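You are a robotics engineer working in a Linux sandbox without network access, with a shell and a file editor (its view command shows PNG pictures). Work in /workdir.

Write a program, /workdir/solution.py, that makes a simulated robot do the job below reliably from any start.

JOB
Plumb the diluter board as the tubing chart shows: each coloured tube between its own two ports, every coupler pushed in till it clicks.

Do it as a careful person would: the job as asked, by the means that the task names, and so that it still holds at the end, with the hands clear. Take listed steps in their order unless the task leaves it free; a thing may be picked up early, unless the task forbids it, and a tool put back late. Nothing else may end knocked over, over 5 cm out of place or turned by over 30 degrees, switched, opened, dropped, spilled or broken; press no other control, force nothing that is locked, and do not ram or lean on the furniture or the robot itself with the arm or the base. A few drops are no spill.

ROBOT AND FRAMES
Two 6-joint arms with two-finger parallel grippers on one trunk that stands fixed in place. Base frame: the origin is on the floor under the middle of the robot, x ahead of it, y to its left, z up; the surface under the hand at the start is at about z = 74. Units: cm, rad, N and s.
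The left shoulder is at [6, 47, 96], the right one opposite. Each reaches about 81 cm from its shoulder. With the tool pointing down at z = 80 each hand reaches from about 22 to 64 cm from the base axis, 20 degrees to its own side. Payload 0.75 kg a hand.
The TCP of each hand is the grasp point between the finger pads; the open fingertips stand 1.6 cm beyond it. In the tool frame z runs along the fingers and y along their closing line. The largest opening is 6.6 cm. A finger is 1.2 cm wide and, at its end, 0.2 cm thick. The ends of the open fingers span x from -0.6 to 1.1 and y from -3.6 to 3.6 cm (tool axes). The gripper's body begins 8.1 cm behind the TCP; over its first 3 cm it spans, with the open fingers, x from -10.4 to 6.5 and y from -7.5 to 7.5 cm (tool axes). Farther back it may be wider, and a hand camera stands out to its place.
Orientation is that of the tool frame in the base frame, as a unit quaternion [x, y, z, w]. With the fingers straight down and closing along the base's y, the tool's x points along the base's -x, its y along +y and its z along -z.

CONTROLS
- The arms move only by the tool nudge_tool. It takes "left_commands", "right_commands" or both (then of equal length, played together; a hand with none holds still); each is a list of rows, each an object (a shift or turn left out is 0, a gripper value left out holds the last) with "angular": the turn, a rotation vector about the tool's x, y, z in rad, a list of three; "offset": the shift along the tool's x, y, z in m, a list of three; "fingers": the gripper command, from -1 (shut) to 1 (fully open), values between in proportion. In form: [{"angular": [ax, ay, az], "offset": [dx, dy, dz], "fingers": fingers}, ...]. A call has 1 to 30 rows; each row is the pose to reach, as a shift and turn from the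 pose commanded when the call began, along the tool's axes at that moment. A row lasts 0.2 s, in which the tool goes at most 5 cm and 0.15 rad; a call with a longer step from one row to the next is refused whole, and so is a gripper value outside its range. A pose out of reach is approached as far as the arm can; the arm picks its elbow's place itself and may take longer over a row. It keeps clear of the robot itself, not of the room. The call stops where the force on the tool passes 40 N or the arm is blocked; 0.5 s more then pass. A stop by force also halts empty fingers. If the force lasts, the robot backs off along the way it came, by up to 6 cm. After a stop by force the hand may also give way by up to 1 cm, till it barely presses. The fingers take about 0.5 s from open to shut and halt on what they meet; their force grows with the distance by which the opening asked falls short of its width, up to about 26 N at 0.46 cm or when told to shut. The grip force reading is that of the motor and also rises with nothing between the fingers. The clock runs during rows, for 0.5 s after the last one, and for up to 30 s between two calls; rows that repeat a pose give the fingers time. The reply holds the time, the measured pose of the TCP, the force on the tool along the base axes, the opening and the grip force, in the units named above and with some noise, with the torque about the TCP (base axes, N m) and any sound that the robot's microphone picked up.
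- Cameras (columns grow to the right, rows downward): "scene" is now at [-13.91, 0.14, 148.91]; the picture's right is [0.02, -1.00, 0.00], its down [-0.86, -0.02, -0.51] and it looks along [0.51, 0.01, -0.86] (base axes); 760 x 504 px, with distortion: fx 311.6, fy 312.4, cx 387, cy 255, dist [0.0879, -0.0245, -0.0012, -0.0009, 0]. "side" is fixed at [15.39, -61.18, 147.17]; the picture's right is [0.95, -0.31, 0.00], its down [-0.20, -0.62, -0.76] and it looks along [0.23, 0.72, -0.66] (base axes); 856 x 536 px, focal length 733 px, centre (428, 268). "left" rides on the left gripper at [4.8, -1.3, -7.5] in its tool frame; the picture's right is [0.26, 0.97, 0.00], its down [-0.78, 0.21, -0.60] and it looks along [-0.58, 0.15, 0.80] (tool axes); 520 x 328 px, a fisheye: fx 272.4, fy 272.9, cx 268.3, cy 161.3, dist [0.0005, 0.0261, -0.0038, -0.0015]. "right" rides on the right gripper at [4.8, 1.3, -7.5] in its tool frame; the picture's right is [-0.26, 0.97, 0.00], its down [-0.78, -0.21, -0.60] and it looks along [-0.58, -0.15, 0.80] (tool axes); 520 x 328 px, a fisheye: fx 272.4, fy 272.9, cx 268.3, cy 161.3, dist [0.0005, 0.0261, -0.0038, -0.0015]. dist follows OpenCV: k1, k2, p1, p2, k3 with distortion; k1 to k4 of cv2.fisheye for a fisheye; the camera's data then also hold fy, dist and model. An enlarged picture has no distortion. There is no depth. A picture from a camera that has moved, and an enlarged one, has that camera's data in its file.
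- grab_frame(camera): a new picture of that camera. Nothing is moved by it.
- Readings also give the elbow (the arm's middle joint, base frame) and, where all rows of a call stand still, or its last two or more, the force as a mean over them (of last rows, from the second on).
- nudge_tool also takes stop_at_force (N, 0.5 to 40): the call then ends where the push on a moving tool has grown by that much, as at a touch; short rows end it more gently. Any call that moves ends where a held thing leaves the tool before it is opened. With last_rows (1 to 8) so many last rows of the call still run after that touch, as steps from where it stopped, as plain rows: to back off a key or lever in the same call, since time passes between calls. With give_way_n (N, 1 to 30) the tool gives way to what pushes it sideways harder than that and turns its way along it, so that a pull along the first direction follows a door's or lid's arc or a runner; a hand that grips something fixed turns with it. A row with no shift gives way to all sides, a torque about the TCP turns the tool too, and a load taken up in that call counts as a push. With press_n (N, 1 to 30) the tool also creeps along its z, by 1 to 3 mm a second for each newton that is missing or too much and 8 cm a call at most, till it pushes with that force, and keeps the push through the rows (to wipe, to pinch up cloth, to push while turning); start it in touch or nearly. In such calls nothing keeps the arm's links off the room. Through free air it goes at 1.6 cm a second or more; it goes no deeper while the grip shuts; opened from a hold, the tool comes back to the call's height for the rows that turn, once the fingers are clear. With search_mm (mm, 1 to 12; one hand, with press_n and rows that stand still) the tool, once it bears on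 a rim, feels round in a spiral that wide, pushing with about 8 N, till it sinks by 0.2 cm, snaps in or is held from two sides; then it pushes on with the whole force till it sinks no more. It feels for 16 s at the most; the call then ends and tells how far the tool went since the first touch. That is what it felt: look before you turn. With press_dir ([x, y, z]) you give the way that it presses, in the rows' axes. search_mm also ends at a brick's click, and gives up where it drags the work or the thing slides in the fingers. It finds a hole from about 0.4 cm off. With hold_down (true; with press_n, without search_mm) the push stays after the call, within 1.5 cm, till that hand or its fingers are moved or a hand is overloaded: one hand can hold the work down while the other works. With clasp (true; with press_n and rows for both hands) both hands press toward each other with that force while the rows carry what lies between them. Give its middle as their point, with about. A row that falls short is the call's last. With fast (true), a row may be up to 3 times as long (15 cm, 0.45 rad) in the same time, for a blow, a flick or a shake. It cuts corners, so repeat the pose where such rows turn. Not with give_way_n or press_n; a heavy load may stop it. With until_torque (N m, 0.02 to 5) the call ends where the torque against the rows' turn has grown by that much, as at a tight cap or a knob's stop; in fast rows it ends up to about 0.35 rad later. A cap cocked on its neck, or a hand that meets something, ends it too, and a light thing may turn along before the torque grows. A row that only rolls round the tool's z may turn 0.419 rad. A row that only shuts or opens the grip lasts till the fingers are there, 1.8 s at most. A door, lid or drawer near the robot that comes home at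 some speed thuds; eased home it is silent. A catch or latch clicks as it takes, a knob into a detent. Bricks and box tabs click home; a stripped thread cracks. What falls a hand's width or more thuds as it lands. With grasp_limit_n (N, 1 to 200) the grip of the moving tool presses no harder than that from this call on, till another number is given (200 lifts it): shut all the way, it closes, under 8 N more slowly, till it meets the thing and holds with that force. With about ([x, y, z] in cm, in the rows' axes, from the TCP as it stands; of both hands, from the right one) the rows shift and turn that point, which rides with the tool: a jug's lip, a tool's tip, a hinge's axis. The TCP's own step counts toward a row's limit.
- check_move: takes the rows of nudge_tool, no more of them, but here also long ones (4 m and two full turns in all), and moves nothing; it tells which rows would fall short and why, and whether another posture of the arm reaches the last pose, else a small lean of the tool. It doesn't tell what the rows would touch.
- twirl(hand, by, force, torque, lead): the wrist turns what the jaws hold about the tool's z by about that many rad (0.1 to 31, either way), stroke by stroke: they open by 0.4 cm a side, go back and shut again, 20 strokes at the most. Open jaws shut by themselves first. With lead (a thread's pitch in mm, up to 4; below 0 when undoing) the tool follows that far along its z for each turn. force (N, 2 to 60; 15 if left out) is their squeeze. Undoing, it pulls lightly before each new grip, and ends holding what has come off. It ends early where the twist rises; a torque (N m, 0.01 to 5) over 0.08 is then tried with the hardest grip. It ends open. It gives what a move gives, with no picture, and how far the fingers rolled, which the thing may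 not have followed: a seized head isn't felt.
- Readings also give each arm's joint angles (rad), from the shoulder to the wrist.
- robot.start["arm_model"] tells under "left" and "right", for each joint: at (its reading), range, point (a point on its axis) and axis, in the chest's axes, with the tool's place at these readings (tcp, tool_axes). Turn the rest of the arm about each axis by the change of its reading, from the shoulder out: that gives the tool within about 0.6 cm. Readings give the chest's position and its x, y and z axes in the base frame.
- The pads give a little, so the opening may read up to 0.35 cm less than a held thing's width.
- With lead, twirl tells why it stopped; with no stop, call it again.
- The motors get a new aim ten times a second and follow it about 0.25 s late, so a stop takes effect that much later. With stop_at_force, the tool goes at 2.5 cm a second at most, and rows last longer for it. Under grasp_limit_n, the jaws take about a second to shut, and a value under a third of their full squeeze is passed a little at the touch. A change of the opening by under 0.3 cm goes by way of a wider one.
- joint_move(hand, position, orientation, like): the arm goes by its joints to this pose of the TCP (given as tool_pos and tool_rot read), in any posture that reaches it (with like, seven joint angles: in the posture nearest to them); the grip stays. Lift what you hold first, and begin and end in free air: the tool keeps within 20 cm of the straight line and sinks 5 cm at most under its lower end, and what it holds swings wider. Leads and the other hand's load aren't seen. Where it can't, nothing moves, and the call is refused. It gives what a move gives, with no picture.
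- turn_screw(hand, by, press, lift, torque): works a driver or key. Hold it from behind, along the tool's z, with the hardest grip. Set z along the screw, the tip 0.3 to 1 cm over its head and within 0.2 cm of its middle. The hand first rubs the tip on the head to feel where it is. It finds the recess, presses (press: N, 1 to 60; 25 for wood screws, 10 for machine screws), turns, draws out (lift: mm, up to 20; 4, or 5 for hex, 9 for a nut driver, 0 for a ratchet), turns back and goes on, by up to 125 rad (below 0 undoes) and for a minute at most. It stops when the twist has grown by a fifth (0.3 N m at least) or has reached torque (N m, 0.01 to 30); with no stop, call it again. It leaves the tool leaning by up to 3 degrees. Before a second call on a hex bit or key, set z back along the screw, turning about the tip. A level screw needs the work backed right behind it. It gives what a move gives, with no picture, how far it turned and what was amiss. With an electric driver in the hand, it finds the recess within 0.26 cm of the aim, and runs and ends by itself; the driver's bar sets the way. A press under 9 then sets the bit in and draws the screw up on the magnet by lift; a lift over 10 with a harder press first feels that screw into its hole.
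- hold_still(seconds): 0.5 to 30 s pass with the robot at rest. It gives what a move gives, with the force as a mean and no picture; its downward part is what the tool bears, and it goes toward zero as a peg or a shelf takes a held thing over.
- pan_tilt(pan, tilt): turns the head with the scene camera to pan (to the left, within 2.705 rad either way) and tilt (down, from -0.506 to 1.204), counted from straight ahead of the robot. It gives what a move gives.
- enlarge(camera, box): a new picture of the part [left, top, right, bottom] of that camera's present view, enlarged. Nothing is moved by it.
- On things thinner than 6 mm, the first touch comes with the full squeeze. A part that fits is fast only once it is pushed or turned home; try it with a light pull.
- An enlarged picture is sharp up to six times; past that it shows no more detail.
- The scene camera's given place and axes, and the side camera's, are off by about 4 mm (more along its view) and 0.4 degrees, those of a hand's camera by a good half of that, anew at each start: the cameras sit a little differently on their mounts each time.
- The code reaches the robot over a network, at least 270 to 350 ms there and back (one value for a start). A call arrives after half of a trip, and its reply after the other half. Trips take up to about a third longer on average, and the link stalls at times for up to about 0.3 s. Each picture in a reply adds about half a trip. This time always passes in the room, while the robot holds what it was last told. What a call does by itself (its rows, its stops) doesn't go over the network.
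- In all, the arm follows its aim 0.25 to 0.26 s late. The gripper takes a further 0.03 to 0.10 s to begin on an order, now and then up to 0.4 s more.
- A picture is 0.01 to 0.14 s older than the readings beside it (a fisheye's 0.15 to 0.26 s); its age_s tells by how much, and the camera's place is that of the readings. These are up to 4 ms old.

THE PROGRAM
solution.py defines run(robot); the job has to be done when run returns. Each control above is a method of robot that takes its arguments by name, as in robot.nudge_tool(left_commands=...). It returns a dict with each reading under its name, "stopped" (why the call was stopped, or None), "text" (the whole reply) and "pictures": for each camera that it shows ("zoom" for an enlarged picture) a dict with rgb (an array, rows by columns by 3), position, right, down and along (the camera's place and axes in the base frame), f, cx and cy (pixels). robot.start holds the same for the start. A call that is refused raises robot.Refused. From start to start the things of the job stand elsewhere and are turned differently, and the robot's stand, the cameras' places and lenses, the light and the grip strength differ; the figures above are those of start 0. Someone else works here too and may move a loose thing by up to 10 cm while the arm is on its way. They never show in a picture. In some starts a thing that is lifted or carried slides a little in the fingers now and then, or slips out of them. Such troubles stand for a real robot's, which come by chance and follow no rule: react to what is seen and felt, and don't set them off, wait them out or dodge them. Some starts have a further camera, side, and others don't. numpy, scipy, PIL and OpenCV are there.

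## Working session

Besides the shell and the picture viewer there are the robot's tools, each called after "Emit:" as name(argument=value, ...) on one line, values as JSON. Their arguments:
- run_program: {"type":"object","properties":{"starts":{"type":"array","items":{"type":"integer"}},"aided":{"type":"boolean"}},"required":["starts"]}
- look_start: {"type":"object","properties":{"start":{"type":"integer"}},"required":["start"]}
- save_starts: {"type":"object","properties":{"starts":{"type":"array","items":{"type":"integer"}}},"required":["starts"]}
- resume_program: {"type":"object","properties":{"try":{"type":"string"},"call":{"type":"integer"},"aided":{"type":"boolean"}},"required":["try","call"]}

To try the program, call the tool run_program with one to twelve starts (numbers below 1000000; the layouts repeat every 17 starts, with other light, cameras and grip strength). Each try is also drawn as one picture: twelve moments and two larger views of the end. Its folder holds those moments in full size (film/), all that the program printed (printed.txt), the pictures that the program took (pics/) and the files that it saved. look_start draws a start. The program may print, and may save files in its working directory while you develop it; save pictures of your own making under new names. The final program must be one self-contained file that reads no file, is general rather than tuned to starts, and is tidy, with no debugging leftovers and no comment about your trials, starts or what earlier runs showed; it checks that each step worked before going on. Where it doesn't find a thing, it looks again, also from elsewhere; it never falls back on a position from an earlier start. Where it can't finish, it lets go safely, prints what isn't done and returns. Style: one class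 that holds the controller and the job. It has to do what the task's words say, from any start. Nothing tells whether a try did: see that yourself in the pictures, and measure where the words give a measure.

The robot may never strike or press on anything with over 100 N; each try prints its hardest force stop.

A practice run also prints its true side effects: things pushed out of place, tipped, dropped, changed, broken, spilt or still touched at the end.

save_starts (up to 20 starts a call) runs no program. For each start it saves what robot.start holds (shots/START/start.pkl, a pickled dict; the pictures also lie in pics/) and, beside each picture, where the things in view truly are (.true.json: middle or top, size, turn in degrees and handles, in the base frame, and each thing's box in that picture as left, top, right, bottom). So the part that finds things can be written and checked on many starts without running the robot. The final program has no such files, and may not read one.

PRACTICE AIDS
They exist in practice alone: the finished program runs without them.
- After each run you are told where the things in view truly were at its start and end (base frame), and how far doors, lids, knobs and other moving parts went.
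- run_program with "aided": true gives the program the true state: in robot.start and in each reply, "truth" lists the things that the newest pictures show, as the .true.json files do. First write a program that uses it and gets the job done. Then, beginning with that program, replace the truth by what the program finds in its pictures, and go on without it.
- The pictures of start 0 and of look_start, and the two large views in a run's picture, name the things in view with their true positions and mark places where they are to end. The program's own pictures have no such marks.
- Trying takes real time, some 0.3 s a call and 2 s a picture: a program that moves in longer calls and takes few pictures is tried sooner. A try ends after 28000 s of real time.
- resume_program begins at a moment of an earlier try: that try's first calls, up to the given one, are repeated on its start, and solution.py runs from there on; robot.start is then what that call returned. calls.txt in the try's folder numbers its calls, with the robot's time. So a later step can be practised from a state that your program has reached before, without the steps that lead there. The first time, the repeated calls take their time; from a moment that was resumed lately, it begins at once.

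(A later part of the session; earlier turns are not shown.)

Emit:
run_program(starts=[510000,510001,510002,510003,510004,510005,510006,510007,510008,510009,510010,510011])

```text
start 510000: the program ran to its end; ended at 784 s after 327 calls; force stops 0; side effects: none; picture: runs/037_start510000/film.png
truly, at the start (base frame, cm): black tube middle [24.9, 11.6, 74.3]; black coupler middle [25.8, 30.6, 74.7], turned -3.0 degrees; black coupler middle [23.7, -7.3, 74.7], turned -3.0 degrees; blue tube middle [28.3, 4.3, 74.3]; blue coupler middle [27.8, 19.2, 74.7], turned 1.0 degrees; blue coupler middle [28.5, -10.7, 74.7], turned 1.0 degrees; green tube middle [32.4, 15.3, 74.4]; green coupler middle [34.0, 28.7, 74.7], turned -7.0 degrees; green coupler middle [30.6, 2.0, 74.7], turned -7.0 degrees; red tube middle [38.2, -5.2, 74.4]; red coupler middle [35.9, 7.1, 74.7], turned 10.0 degrees; red coupler middle [40.4, -17.5, 74.7], turned 10.0 degrees; yellow tube middle [40.1, 10.0, 74.4]; yellow coupler middle [39.7, 22.5, 74.7], turned 1.0 degrees; yellow coupler middle [40.3, -2.5, 74.7], turned 1.0 degrees; crusted mirror middle [52.5, -35.0, 76.0], turned -90.0 degrees
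truly, at the end (base frame, cm): black tube middle [50.6, -2.4, 87.2]; black coupler middle [46.6, 8.5, 78.7], turned -50.0 degrees; black coupler middle [54.2, -13.0, 78.7], turned -138.0 degrees; blue tube middle [55.3, 18.2, 86.3]; blue coupler middle [54.2, 25.0, 78.7], turned -61.0 degrees; blue coupler middle [55.8, 12.0, 78.7], turned -173.0 degrees; green tube middle [51.4, 0.7, 85.9]; green coupler middle [46.6, 2.0, 78.7], turned -66.0 degrees; green coupler middle [55.8, 0.0, 78.7], turned -100.0 degrees; red tube middle [47.3, 20.9, 85.5]; red coupler middle [47.8, 25.0, 78.7], turned -88.0 degrees; red coupler middle [46.6, 18.0, 78.7], turned -125.0 degrees; yellow tube middle [47.4, -9.0, 85.5]; yellow coupler middle [46.6, -6.0, 78.7], turned -9.0 degrees; yellow coupler middle [47.8, -13.0, 78.7], turned -69.0 degrees; thumb nut middle [41.7, -47.8, 82.8], turned -90.0 degrees
All ten couplers clicked home.

start 510001: the program ran to its end; ended at 782 s after 319 calls; force stops 0; side effects: none; picture: runs/037_start510001/film.png
truly, at the start (base frame, cm): black tube middle [30.9, -5.6, 74.3]; black coupler middle [29.5, 13.4, 74.7], turned 4.0 degrees; black coupler middle [31.9, -24.6, 74.7], turned 4.0 degrees; blue tube middle [33.0, -1.4, 74.3]; blue coupler middle [33.2, 13.6, 74.7], turned -1.0 degrees; blue coupler middle [32.6, -16.4, 74.7], turned -1.0 degrees; green tube middle [37.0, 5.9, 74.4]; green coupler middle [37.4, 19.4, 74.7], turned -2.0 degrees; green coupler middle [36.4, -7.6, 74.7], turned -2.0 degrees; red tube middle [38.4, -6.3, 74.4]; red coupler middle [39.1, 6.2, 74.7], turned -4.0 degrees; red coupler middle [37.4, -18.8, 74.7], turned -4.0 degrees; yellow tube middle [43.6, 11.1, 74.4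]; yellow coupler middle [44.5, 23.6, 74.7], turned -5.0 degrees; yellow coupler middle [42.5, -1.3, 74.7], turned -5.0 degrees
truly, at the end (base frame, cm): black tube middle [55.5, -6.8, 87.1]; black coupler middle [51.6, 3.5, 78.7], turned 107.0 degrees; black coupler middle [59.2, -18.0, 78.7], turned -91.0 degrees; blue tube middle [60.3, 13.1, 86.3]; blue coupler middle [59.2, 20.0, 78.7], turned -56.0 degrees; blue coupler middle [60.8, 7.0, 78.7], turned 162.0 degrees; green tube middle [56.6, -4.0, 85.9]; green coupler middle [51.6, -3.0, 78.7], turned -55.0 degrees; green coupler middle [60.8, -5.0, 78.7], turned -108.0 degrees; red tube middle [52.5, 16.0, 85.5]; red coupler middle [52.8, 20.0, 78.7], turned -67.0 degrees; red coupler middle [51.6, 13.0, 78.7], turned -120.0 degrees; yellow tube middle [52.3, -13.9, 85.5]; yellow coupler middle [51.6, -11.0, 78.7], turned -14.0 degrees; yellow coupler middle [52.8, -18.0, 78.7], turned -68.0 degrees; thumb nut middle [46.7, -52.8, 82.8], turned -90.0 degrees
All ten couplers clicked home.

start 510002: the program ran to its end; ended at 897 s after 376 calls; force stops 0; side effects: none; picture: runs/037_start510002/film.png
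truly, at the start (base frame, cm): black tube middle [26.7, 1.8, 74.3]; black coupler middle [29.1, 20.6, 74.7], turned -8.0 degrees; black coupler middle [23.9, -17.0, 74.7], turned -8.0 degrees; blue tube middle [28.8, -10.0, 74.3]; blue coupler middle [29.2, 5.0, 74.7], turned -2.0 degrees; blue coupler middle [28.2, -25.0, 74.7], turned -2.0 degrees; green tube middle [31.8, -1.9, 74.4]; green coupler middle [30.3, 11.6, 74.7], turned 5.0 degrees; green coupler middle [32.9, -15.3, 74.7], turned 5.0 degrees; red tube middle [35.2, -9.6, 74.4]; red coupler middle [36.3, 2.9, 74.7], turned -5.0 degrees; red coupler middle [34.0, -22.0, 74.7], turned -5.0 degrees; yellow tube middle [39.0, -0.1, 74.4]; yellow coupler middle [37.1, 12.3, 74.7], turned 8.0 degrees; yellow coupler middle [40.7, -12.5, 74.7], turned 8.0 degrees
truly, at the end (base frame, cm): black tube middle [50.8, -12.3, 87.2]; black coupler middle [46.6, -1.5, 78.7], turned -56.0 degrees; black coupler middle [54.2, -23.0, 78.7], turned -153.0 degrees; blue tube middle [55.3, 8.9, 86.4]; blue coupler middle [54.2, 15.0, 78.7], turned 43.0 degrees; blue coupler middle [55.8, 2.0, 78.7], turned -82.0 degrees; green tube middle [51.5, -9.1, 85.9]; green coupler middle [46.6, -8.0, 78.7], turned -66.0 degrees; green coupler middle [55.8, -10.0, 78.7], turned -83.0 degrees; red tube middle [47.3, 11.1, 85.5]; red coupler middle [47.8, 15.0, 78.7], turned -73.0 degrees; red coupler middle [46.6, 8.0, 78.7], turned -118.0 degrees; yellow tube middle [47.3, -19.0, 85.5]; yellow coupler middle [46.6, -16.0, 78.7], turned -25.0 degrees; yellow coupler middle [47.8, -23.0, 78.7], turned -63.0 degrees; thumb nut middle [41.7, -57.8, 82.8], turned -90.0 degrees
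All ten couplers clicked home.

start 510003: the program ran to its end; ended at 798 s after 326 calls; force stops 0; side effects: none; picture: runs/037_start510003/film.png
truly, at the start (base frame, cm): black tube middle [28.6, 7.2, 74.3]; black coupler middle [28.1, 26.2, 74.7], turned 1.0 degrees; black coupler middle [28.7, -11.8, 74.7], turned 1.0 degrees; blue tube middle [32.4, -4.2, 74.3]; blue coupler middle [33.8, 10.8, 74.7], turned -6.0 degrees; blue coupler middle [30.8, -19.1, 74.7], turned -6.0 degrees; green tube middle [38.1, 10.2, 74.4]; green coupler middle [38.8, 23.6, 74.7], turned -4.0 degrees; green coupler middle [37.2, -3.3, 74.7], turned -4.0 degrees; red tube middle [43.8, -13.6, 74.4]; red coupler middle [42.3, -1.2, 74.7], turned 9.0 degrees; red coupler middle [43.7, -26.1, 74.7], turned -4.0 degrees; yellow tube middle [40.6, -2.6, 74.4]; yellow coupler middle [43.8, 9.5, 74.7], turned -15.0 degrees; yellow coupler middle [37.3, -14.6, 74.7], turned -15.0 degrees; crusted mirror middle [57.5, -40.0, 76.0], turned -90.0 degrees
truly, at the end (base frame, cm): black tube middle [55.8, -7.4, 87.2]; black coupler middle [51.6, 3.5, 78.7], turned -54.0 degrees; black coupler middle [59.2, -18.0, 78.7], turned -150.0 degrees; blue tube middle [60.1, 13.2, 86.4]; blue coupler middle [59.2, 20.0, 78.7], turned -54.0 degrees; blue coupler middle [60.8, 7.0, 78.7], turned 169.0 degrees; green tube middle [56.6, -4.1, 85.9]; green coupler middle [51.6, -3.0, 78.7], turned -55.0 degrees; green coupler middle [60.8, -5.0, 78.7], turned -105.0 degrees; red tube middle [52.4, 16.0, 85.5]; red coupler middle [52.8, 20.0, 78.7], turned -64.0 degrees; red coupler middle [51.6, 13.0, 78.7], turned -116.0 degrees; yellow tube middle [52.4, -13.9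, 85.5]; yellow coupler middle [51.6, -11.0, 78.7], turned 10.0 degrees; yellow coupler middle [52.8, -18.0, 78.7], turned -67.0 degrees; thumb nut middle [46.7, -52.8, 82.8], turned -90.0 degrees
All ten couplers clicked home.

start 510004: the program ran to its end; ended at 1016 s after 405 calls; force stops 0; side effects: none; picture: runs/037_start510004/film.png
truly, at the start (base frame, cm): black tube middle [23.4, -1.1, 74.3]; black coupler middle [23.7, 17.9, 74.7], turned -1.0 degrees; black coupler middle [22.8, -20.1, 74.7], turned -1.0 degrees; blue tube middle [29.0, -3.5, 74.3]; blue coupler middle [27.3, 11.4, 74.7], turned 6.0 degrees; blue coupler middle [30.4, -18.4, 74.7], turned 6.0 degrees; green tube middle [30.2, 5.9, 74.4]; green coupler middle [28.1, 19.2, 74.7], turned 9.0 degrees; green coupler middle [32.1, -7.5, 74.7], turned 9.0 degrees; red tube middle [36.5, -5.4, 74.4]; red coupler middle [35.4, 7.1, 74.7], turned 5.0 degrees; red coupler middle [37.5, -17.8, 74.7], turned 5.0 degrees; yellow tube middle [40.1, 8.3, 74.4]; yellow coupler middle [41.4, 20.7, 74.7], turned -7.0 degrees; yellow coupler middle [38.6, -4.1, 74.7], turned -7.0 degrees
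truly, at the end (base frame, cm): black tube middle [50.4, -7.7, 87.1]; black coupler middle [46.6, 3.5, 78.7], turned -58.0 degrees; black coupler middle [54.2, -18.0, 78.7], turned 148.0 degrees; blue tube middle [55.0, 13.1, 86.3]; blue coupler middle [54.2, 20.0, 78.7], turned -60.0 degrees; blue coupler middle [55.7, 7.0, 78.7], turned 172.0 degrees; green tube middle [51.5, -4.1, 85.9]; green coupler middle [46.6, -3.0, 78.7], turned -69.0 degrees; green coupler middle [55.8, -5.0, 78.7], turned -83.0 degrees; red tube middle [47.5, 16.0, 85.5]; red coupler middle [47.8, 20.0, 78.7], turned -79.0 degrees; red coupler middle [46.6, 13.0, 78.7], turned -126.0 degrees; yellow tube middle [47.4, -13.9, 85.5]; yellow coupler middle [46.6, -11.0, 78.7], turned -23.0 degrees; yellow coupler middle [47.8, -18.0, 78.7], turned -59.0 degrees; thumb nut middle [41.7, -52.8, 82.8], turned -90.0 degrees
All ten couplers clicked home.

start 510005: the program ran to its end; ended at 887 s after 376 calls; force stops 0; side effects: none; picture: runs/037_start510005/film.png
truly, at the start (base frame, cm): black tube middle [30.0, 1.5, 74.3]; black coupler middle [30.6, 20.5, 74.7], turned -2.0 degrees; black coupler middle [29.0, -17.4, 74.7], turned -2.0 degrees; blue tube middle [36.7, -10.4, 74.3]; blue coupler middle [33.0, 4.2, 74.7], turned 14.0 degrees; blue coupler middle [40.2, -24.9, 74.7], turned 14.0 degrees; green tube middle [35.8, 10.7, 74.4]; green coupler middle [35.3, 24.2, 74.7], turned 2.0 degrees; green coupler middle [36.1, -2.8, 74.7], turned 2.0 degrees; red tube middle [40.6, -4.9, 74.4]; red coupler middle [40.8, 7.6, 74.7], turned -1.0 degrees; red coupler middle [40.2, -17.4, 74.7], turned -1.0 degrees; yellow tube middle [43.3, 9.0, 74.4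]; yellow coupler middle [41.3, 21.3, 74.7], turned 9.0 degrees; yellow coupler middle [45.1, -3.4, 74.7], turned 9.0 degrees
truly, at the end (base frame, cm): black tube middle [55.6, -6.8, 87.2]; black coupler middle [51.6, 3.5, 78.7], turned 78.0 degrees; black coupler middle [59.2, -18.0, 78.7], turned -90.0 degrees; blue tube middle [60.1, 13.1, 86.4]; blue coupler middle [59.2, 20.0, 78.7], turned -50.0 degrees; blue coupler middle [60.8, 7.0, 78.7], turned 162.0 degrees; green tube middle [56.6, -4.0, 85.9]; green coupler middle [51.6, -3.0, 78.7], turned -54.0 degrees; green coupler middle [60.8, -5.0, 78.7], turned -109.0 degrees; red tube middle [52.3, 16.0, 85.5]; red coupler middle [52.8, 20.0, 78.7], turned -65.0 degrees; red coupler middle [51.6, 13.0, 78.7], turned -118.0 degrees; yellow tube middle [52.6, -15.1, 85.5]; yellow coupler middle [51.6, -11.0, 78.7], turned -16.0 degrees; yellow coupler middle [52.8, -18.0, 78.7], turned -117.0 degrees; thumb nut middle [46.7, -52.8, 82.8], turned -90.0 degrees
All ten couplers clicked home.

start 510006: the program ran to its end; ended at 822 s after 331 calls; force stops 0; side effects: none; picture: runs/037_start510006/film.png
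truly, at the start (base frame, cm): black tube middle [22.7, -1.5, 74.3]; black coupler middle [22.3, 17.4, 74.7], turned 1.0 degrees; black coupler middle [22.8, -20.6, 74.7], turned 1.0 degrees; blue tube middle [28.1, 1.5, 74.3]; blue coupler middle [26.2, 16.4, 74.7], turned 6.0 degrees; blue coupler middle [29.6, -13.4, 74.7], turned 6.0 degrees; green tube middle [32.4, 15.4, 74.4]; green coupler middle [33.3, 28.8, 74.7], turned -4.0 degrees; green coupler middle [31.3, 1.9, 74.7], turned -4.0 degrees; red tube middle [36.6, 0.4, 74.4]; red coupler middle [36.4, 12.9, 74.7], turned 0.0 degrees; red coupler middle [36.6, -12.1, 74.7], turned 0.0 degrees; yellow tube middle [39.0, 16.2, 74.4]; yellow coupler middle [39.5, 28.7, 74.7], turned -2.0 degrees; yellow coupler middle [38.4, 3.7, 74.7], turned -2.0 degrees
truly, at the end (base frame, cm): black tube middle [50.7, -1.9, 87.2]; black coupler middle [46.6, 8.5, 78.7], turned 54.0 degrees; black coupler middle [54.2, -13.0, 78.7], turned -80.0 degrees; blue tube middle [55.1, 18.2, 86.4]; blue coupler middle [54.2, 25.0, 78.7], turned -57.0 degrees; blue coupler middle [55.8, 12.0, 78.7], turned 164.0 degrees; green tube middle [51.6, 0.8, 85.9]; green coupler middle [46.6, 2.0, 78.7], turned -67.0 degrees; green coupler middle [55.8, 0.0, 78.7], turned -122.0 degrees; red tube middle [47.2, 21.0, 85.5]; red coupler middle [47.8, 25.0, 78.7], turned -87.0 degrees; red coupler middle [46.6, 18.0, 78.7], turned -131.0 degrees; yellow tube middle [47.4, -9.0, 85.5]; yellow coupler middle [46.6, -6.0, 78.7], turned -31.0 degrees; yellow coupler middle [47.8, -13.0, 78.7], turned -58.0 degrees; thumb nut middle [41.7, -47.8, 82.8], turned -90.0 degrees
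All ten couplers clicked home.

start 510007: the program ran to its end; ended at 960 s after 390 calls; force stops 0; side effects: none; picture: runs/037_start510007/film.png
truly, at the start (base frame, cm): black tube middle [24.9, -0.2, 74.3]; black coupler middle [24.9, 18.8, 74.7], turned -1.0 degrees; black coupler middle [24.5, -19.2, 74.7], turned -1.0 degrees; blue tube middle [40.2, -12.6, 74.3]; blue coupler middle [41.3, 2.3, 74.7], turned -6.0 degrees; blue coupler middle [39.1, -27.6, 74.7], turned -4.0 degrees; green tube middle [34.5, 11.6, 74.6]; green coupler middle [39.1, 24.3, 74.7], turned -22.0 degrees; green coupler middle [29.3, -0.9, 74.7], turned 159.0 degrees; red tube middle [35.2, -9.5, 74.4]; red coupler middle [35.8, 3.0, 74.7], turned -3.0 degrees; red coupler middle [34.5, -22.0, 74.7], turned -3.0 degrees; yellow tube middle [34.9, 11.7, 74.4]; yellow coupler middle [31.7, 23.8, 74.7], turned 15.0 degrees; yellow coupler middle [37.9, -0.4, 74.7], turned 14.0 degrees; crusted mirror middle [52.5, -40.0, 76.0], turned -90.0 degrees
truly, at the end (base frame, cm): black tube middle [50.7, -6.8, 87.2]; black coupler middle [46.6, 3.5, 78.7], turned 84.0 degrees; black coupler middle [54.2, -18.0, 78.7], turned -96.0 degrees; blue tube middle [55.1, 13.1, 86.4]; blue coupler middle [54.2, 20.0, 78.7], turned -51.0 degrees; blue coupler middle [55.8, 7.0, 78.7], turned -175.0 degrees; green tube middle [51.2, -4.6, 85.8]; green coupler middle [46.6, -3.0, 78.7], turned 27.0 degrees; green coupler middle [55.8, -5.0, 78.7], turned 145.0 degrees; red tube middle [47.3, 16.0, 85.5]; red coupler middle [47.8, 20.0, 78.7], turned -73.0 degrees; red coupler middle [46.6, 13.0, 78.7], turned -120.0 degrees; yellow tube middle [47.4, -14.0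, 85.5]; yellow coupler middle [46.6, -11.0, 78.7], turned -14.0 degrees; yellow coupler middle [47.8, -18.0, 78.7], turned -68.0 degrees; thumb nut middle [41.7, -52.8, 82.8], turned -90.0 degrees
All ten couplers clicked home.

start 510008: the program ran to its end; ended at 982 s after 413 calls; force stops 0; side effects: none; picture: runs/037_start510008/film.png
truly, at the start (base frame, cm): black tube middle [28.6, -6.7, 74.3]; black coupler middle [29.2, 12.3, 74.7], turned -2.0 degrees; black coupler middle [27.7, -25.7, 74.7], turned -2.0 degrees; blue tube middle [35.2, -12.6, 74.3]; blue coupler middle [32.5, 2.2, 74.7], turned 10.0 degrees; blue coupler middle [37.7, -27.4, 74.7], turned 10.0 degrees; green tube middle [40.6, 6.8, 74.4]; green coupler middle [44.3, 19.8, 74.7], turned -17.0 degrees; green coupler middle [36.6, -6.1, 74.7], turned -16.0 degrees; red tube middle [40.9, -7.4, 74.6]; red coupler middle [36.4, 4.3, 74.7], turned 9.0 degrees; red coupler middle [44.8, -19.3, 74.7], turned 17.0 degrees; yellow tube middle [43.2, 0.1, 74.6]; yellow coupler middle [40.1, 12.2, 74.7], turned 3.0 degrees; yellow coupler middle [46.0, -12.1, 74.7], turned 13.0 degrees
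truly, at the end (base frame, cm): black tube middle [55.7, -11.8, 87.2]; black coupler middle [51.6, -1.5, 78.7], turned 82.0 degrees; black coupler middle [59.2, -23.0, 78.7], turned -92.0 degrees; blue tube middle [60.2, 7.9, 86.3]; blue coupler middle [59.2, 15.0, 78.7], turned -48.0 degrees; blue coupler middle [60.8, 2.0, 78.7], turned 148.0 degrees; green tube middle [57.2, -8.2, 85.3]; green coupler middle [60.7, -10.0, 78.7], turned 92.0 degrees; green coupler middle [51.6, -8.0, 78.7], turned -77.0 degrees; red tube middle [51.7, 11.0, 85.4]; red coupler middle [52.8, 15.0, 78.7], turned 157.0 degrees; red coupler middle [51.6, 8.0, 78.7], turned 5.0 degrees; yellow tube middle [52.1, -19.9, 85.5]; yellow coupler middle [51.6, -16.0, 78.7], turned -116.0 degrees; yellow coupler middle [52.8, -23.0, 78.7], turned -10.0 degrees; thumb nut middle [46.7, -57.8, 82.8], turned -90.0 degrees
All ten couplers clicked home.

start 510009: the program ran to its end; ended at 870 s after 390 calls; force stops 0; side effects: none; picture: runs/037_start510009/film.png
truly, at the start (base frame, cm): black tube middle [29.3, 6.5, 74.3]; black coupler middle [29.2, 25.5, 74.7], turned 0.0 degrees; black coupler middle [29.1, -12.5, 74.7], turned 0.0 degrees; blue tube middle [33.0, -0.7, 74.3]; blue coupler middle [31.9, 14.3, 74.7], turned 4.0 degrees; blue coupler middle [33.8, -15.7, 74.7], turned 4.0 degrees; green tube middle [37.4, 10.2, 74.4]; green coupler middle [38.1, 23.7, 74.7], turned -4.0 degrees; green coupler middle [36.5, -3.2, 74.7], turned -4.0 degrees; red tube middle [41.8, -4.6, 74.4]; red coupler middle [39.4, 7.6, 74.7], turned 9.0 degrees; red coupler middle [44.3, -16.9, 74.7], turned 12.0 degrees; yellow tube middle [43.9, 9.2, 74.4]; yellow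 coupler middle [42.2, 21.6, 74.7], turned 5.0 degrees; yellow coupler middle [46.2, -3.1, 74.7], turned 12.0 degrees; crusted mirror middle [57.5, -35.0, 76.0], turned -90.0 degrees
truly, at the end (base frame, cm): black tube middle [55.8, -2.3, 87.2]; black coupler middle [51.6, 8.5, 78.7], turned -59.0 degrees; black coupler middle [59.2, -13.0, 78.7], turned -142.0 degrees; blue tube middle [60.2, 18.0, 86.3]; blue coupler middle [59.2, 25.0, 78.7], turned -50.0 degrees; blue coupler middle [60.8, 12.0, 78.7], turned 170.0 degrees; green tube middle [56.8, 0.9, 85.8]; green coupler middle [51.6, 2.0, 78.7], turned -58.0 degrees; green coupler middle [60.8, 0.0, 78.7], turned -152.0 degrees; red tube middle [52.4, 21.0, 85.5]; red coupler middle [52.8, 25.0, 78.7], turned -73.0 degrees; red coupler middle [51.6, 18.0, 78.7], turned -104.0 degrees; yellow tube middle [52.6, -10.0, 85.5]; yellow coupler middle [51.6, -6.0, 78.7], turned 0.0 degrees; yellow coupler middle [52.8, -13.0, 78.7], turned -123.0 degrees; thumb nut middle [46.7, -47.8, 82.8], turned -90.0 degrees
All ten couplers clicked home.

start 510010: the program ran to its end; ended at 983 s after 431 calls; force stops 0; side effects: none; picture: runs/037_start510010/film.png
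truly, at the start (base frame, cm): black tube middle [28.1, -2.3, 74.3]; black coupler middle [28.2, 16.7, 74.7], turned -1.0 degrees; black coupler middle [27.7, -21.3, 74.7], turned -1.0 degrees; blue tube middle [32.4, 2.4, 74.3]; blue coupler middle [32.6, 17.4, 74.7], turned -1.0 degrees; blue coupler middle [32.0, -12.6, 74.7], turned -1.0 degrees; green tube middle [39.5, 10.6, 74.4]; green coupler middle [41.3, 24.0, 74.7], turned -8.0 degrees; green coupler middle [37.4, -2.7, 74.7], turned -8.0 degrees; red tube middle [40.2, -7.5, 74.4]; red coupler middle [40.6, 4.9, 74.7], turned -2.0 degrees; red coupler middle [39.7, -20.0, 74.7], turned -2.0 degrees; yellow tube middle [44.6, 2.7, 74.4]; yellow coupler middle [44.7, 15.2, 74.7], turned 0.0 degrees; yellow coupler middle [44.5, -9.8, 74.7], turned 0.0 degrees
truly, at the end (base frame, cm): black tube middle [55.9, -6.9, 87.2]; black coupler middle [51.6, 3.5, 78.7], turned 44.0 degrees; black coupler middle [59.2, -18.0, 78.7], turned -91.0 degrees; blue tube middle [60.0, 13.1, 86.4]; blue coupler middle [59.2, 20.0, 78.7], turned -51.0 degrees; blue coupler middle [60.8, 7.0, 78.7], turned 175.0 degrees; green tube middle [56.6, -4.0, 85.9]; green coupler middle [51.6, -3.0, 78.7], turned -54.0 degrees; green coupler middle [60.8, -5.0, 78.7], turned -91.0 degrees; red tube middle [52.4, 16.0, 85.5]; red coupler middle [52.8, 20.0, 78.7], turned -64.0 degrees; red coupler middle [51.6, 13.0, 78.7], turned -114.0 degrees; yellow tube middle [52.5, -14.0, 85.5]; yellow coupler middle [51.6, -11.0, 78.7], turned -14.0 degrees; yellow coupler middle [52.8, -18.0, 78.7], turned -74.0 degrees; thumb nut middle [46.7, -52.8, 82.8], turned -90.0 degrees
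All ten couplers clicked home.

start 510011: the program ran to its end; ended at 1041 s after 422 calls; force stops 0; side effects: none; picture: runs/037_start510011/film.png
truly, at the start (base frame, cm): black tube middle [42.4, -10.1, 74.3]; black coupler middle [46.1, 8.5, 74.7], turned -10.0 degrees; black coupler middle [38.4, -28.7, 74.7], turned -11.0 degrees; blue tube middle [30.2, -10.3, 74.3]; blue coupler middle [32.4, 4.6, 74.7], turned -9.0 degrees; blue coupler middle [27.8, -25.1, 74.7], turned -9.0 degrees; green tube middle [35.9, 1.3, 74.4]; green coupler middle [35.2, 14.8, 74.7], turned 2.0 degrees; green coupler middle [36.3, -12.2, 74.7], turned 2.0 degrees; red tube middle [39.3, -8.3, 74.4]; red coupler middle [41.1, 4.1, 74.7], turned -9.0 degrees; red coupler middle [37.3, -20.6, 74.7], turned -9.0 degrees; yellow tube middle [44.3, 3.9, 74.7]; yellow coupler middle [42.4, 16.3, 74.7], turned 6.0 degrees; yellow coupler middle [46.3, -8.4, 74.7], turned 3.0 degrees; crusted mirror middle [57.5, -40.0, 76.0], turned -90.0 degrees
truly, at the end (base frame, cm): black tube middle [55.9, -6.7, 87.2]; black coupler middle [51.6, 3.5, 78.7], turned 33.0 degrees; black coupler middle [59.2, -18.0, 78.7], turned -78.0 degrees; blue tube middle [60.2, 13.0, 86.3]; blue coupler middle [59.2, 20.0, 78.7], turned -45.0 degrees; blue coupler middle [60.8, 7.0, 78.7], turned 156.0 degrees; green tube middle [56.7, -4.2, 85.9]; green coupler middle [51.6, -3.0, 78.7], turned -53.0 degrees; green coupler middle [60.8, -5.0, 78.7], turned -158.0 degrees; red tube middle [52.4, 16.0, 85.5]; red coupler middle [52.8, 20.0, 78.7], turned -66.0 degrees; red coupler middle [51.6, 13.0, 78.7], turned -146.0 degrees; yellow tube middle [52.4, -13.9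, 85.5]; yellow coupler middle [51.6, -10.9, 78.7], turned -30.0 degrees; yellow coupler middle [52.8, -18.0, 78.7], turned -67.0 degrees; thumb nut middle [46.7, -52.8, 82.8], turned -90.0 degrees
All ten couplers clicked home.
```

```bash
cd /workdir && md5sum solution.py dev/solution_037.py && ls runs/037_start510000 runs/037_start510000/film | head -40
```

```text
028a9d0f2555025566da4afe4899bb46  solution.py
028a9d0f2555025566da4afe4899bb46  dev/solution_037.py
runs/037_start510000:
calls.txt
film
film.png
pics
printed.txt
solution.py

runs/037_start510000/film:
00_0s.png
01_24s.png
02_64s.png
03_88s.png
04_131s.png
05_164s.png
06_233s.png
07_295s.png
08_440s.png
09_556s.png
10_737s.png
11_784s.png
```

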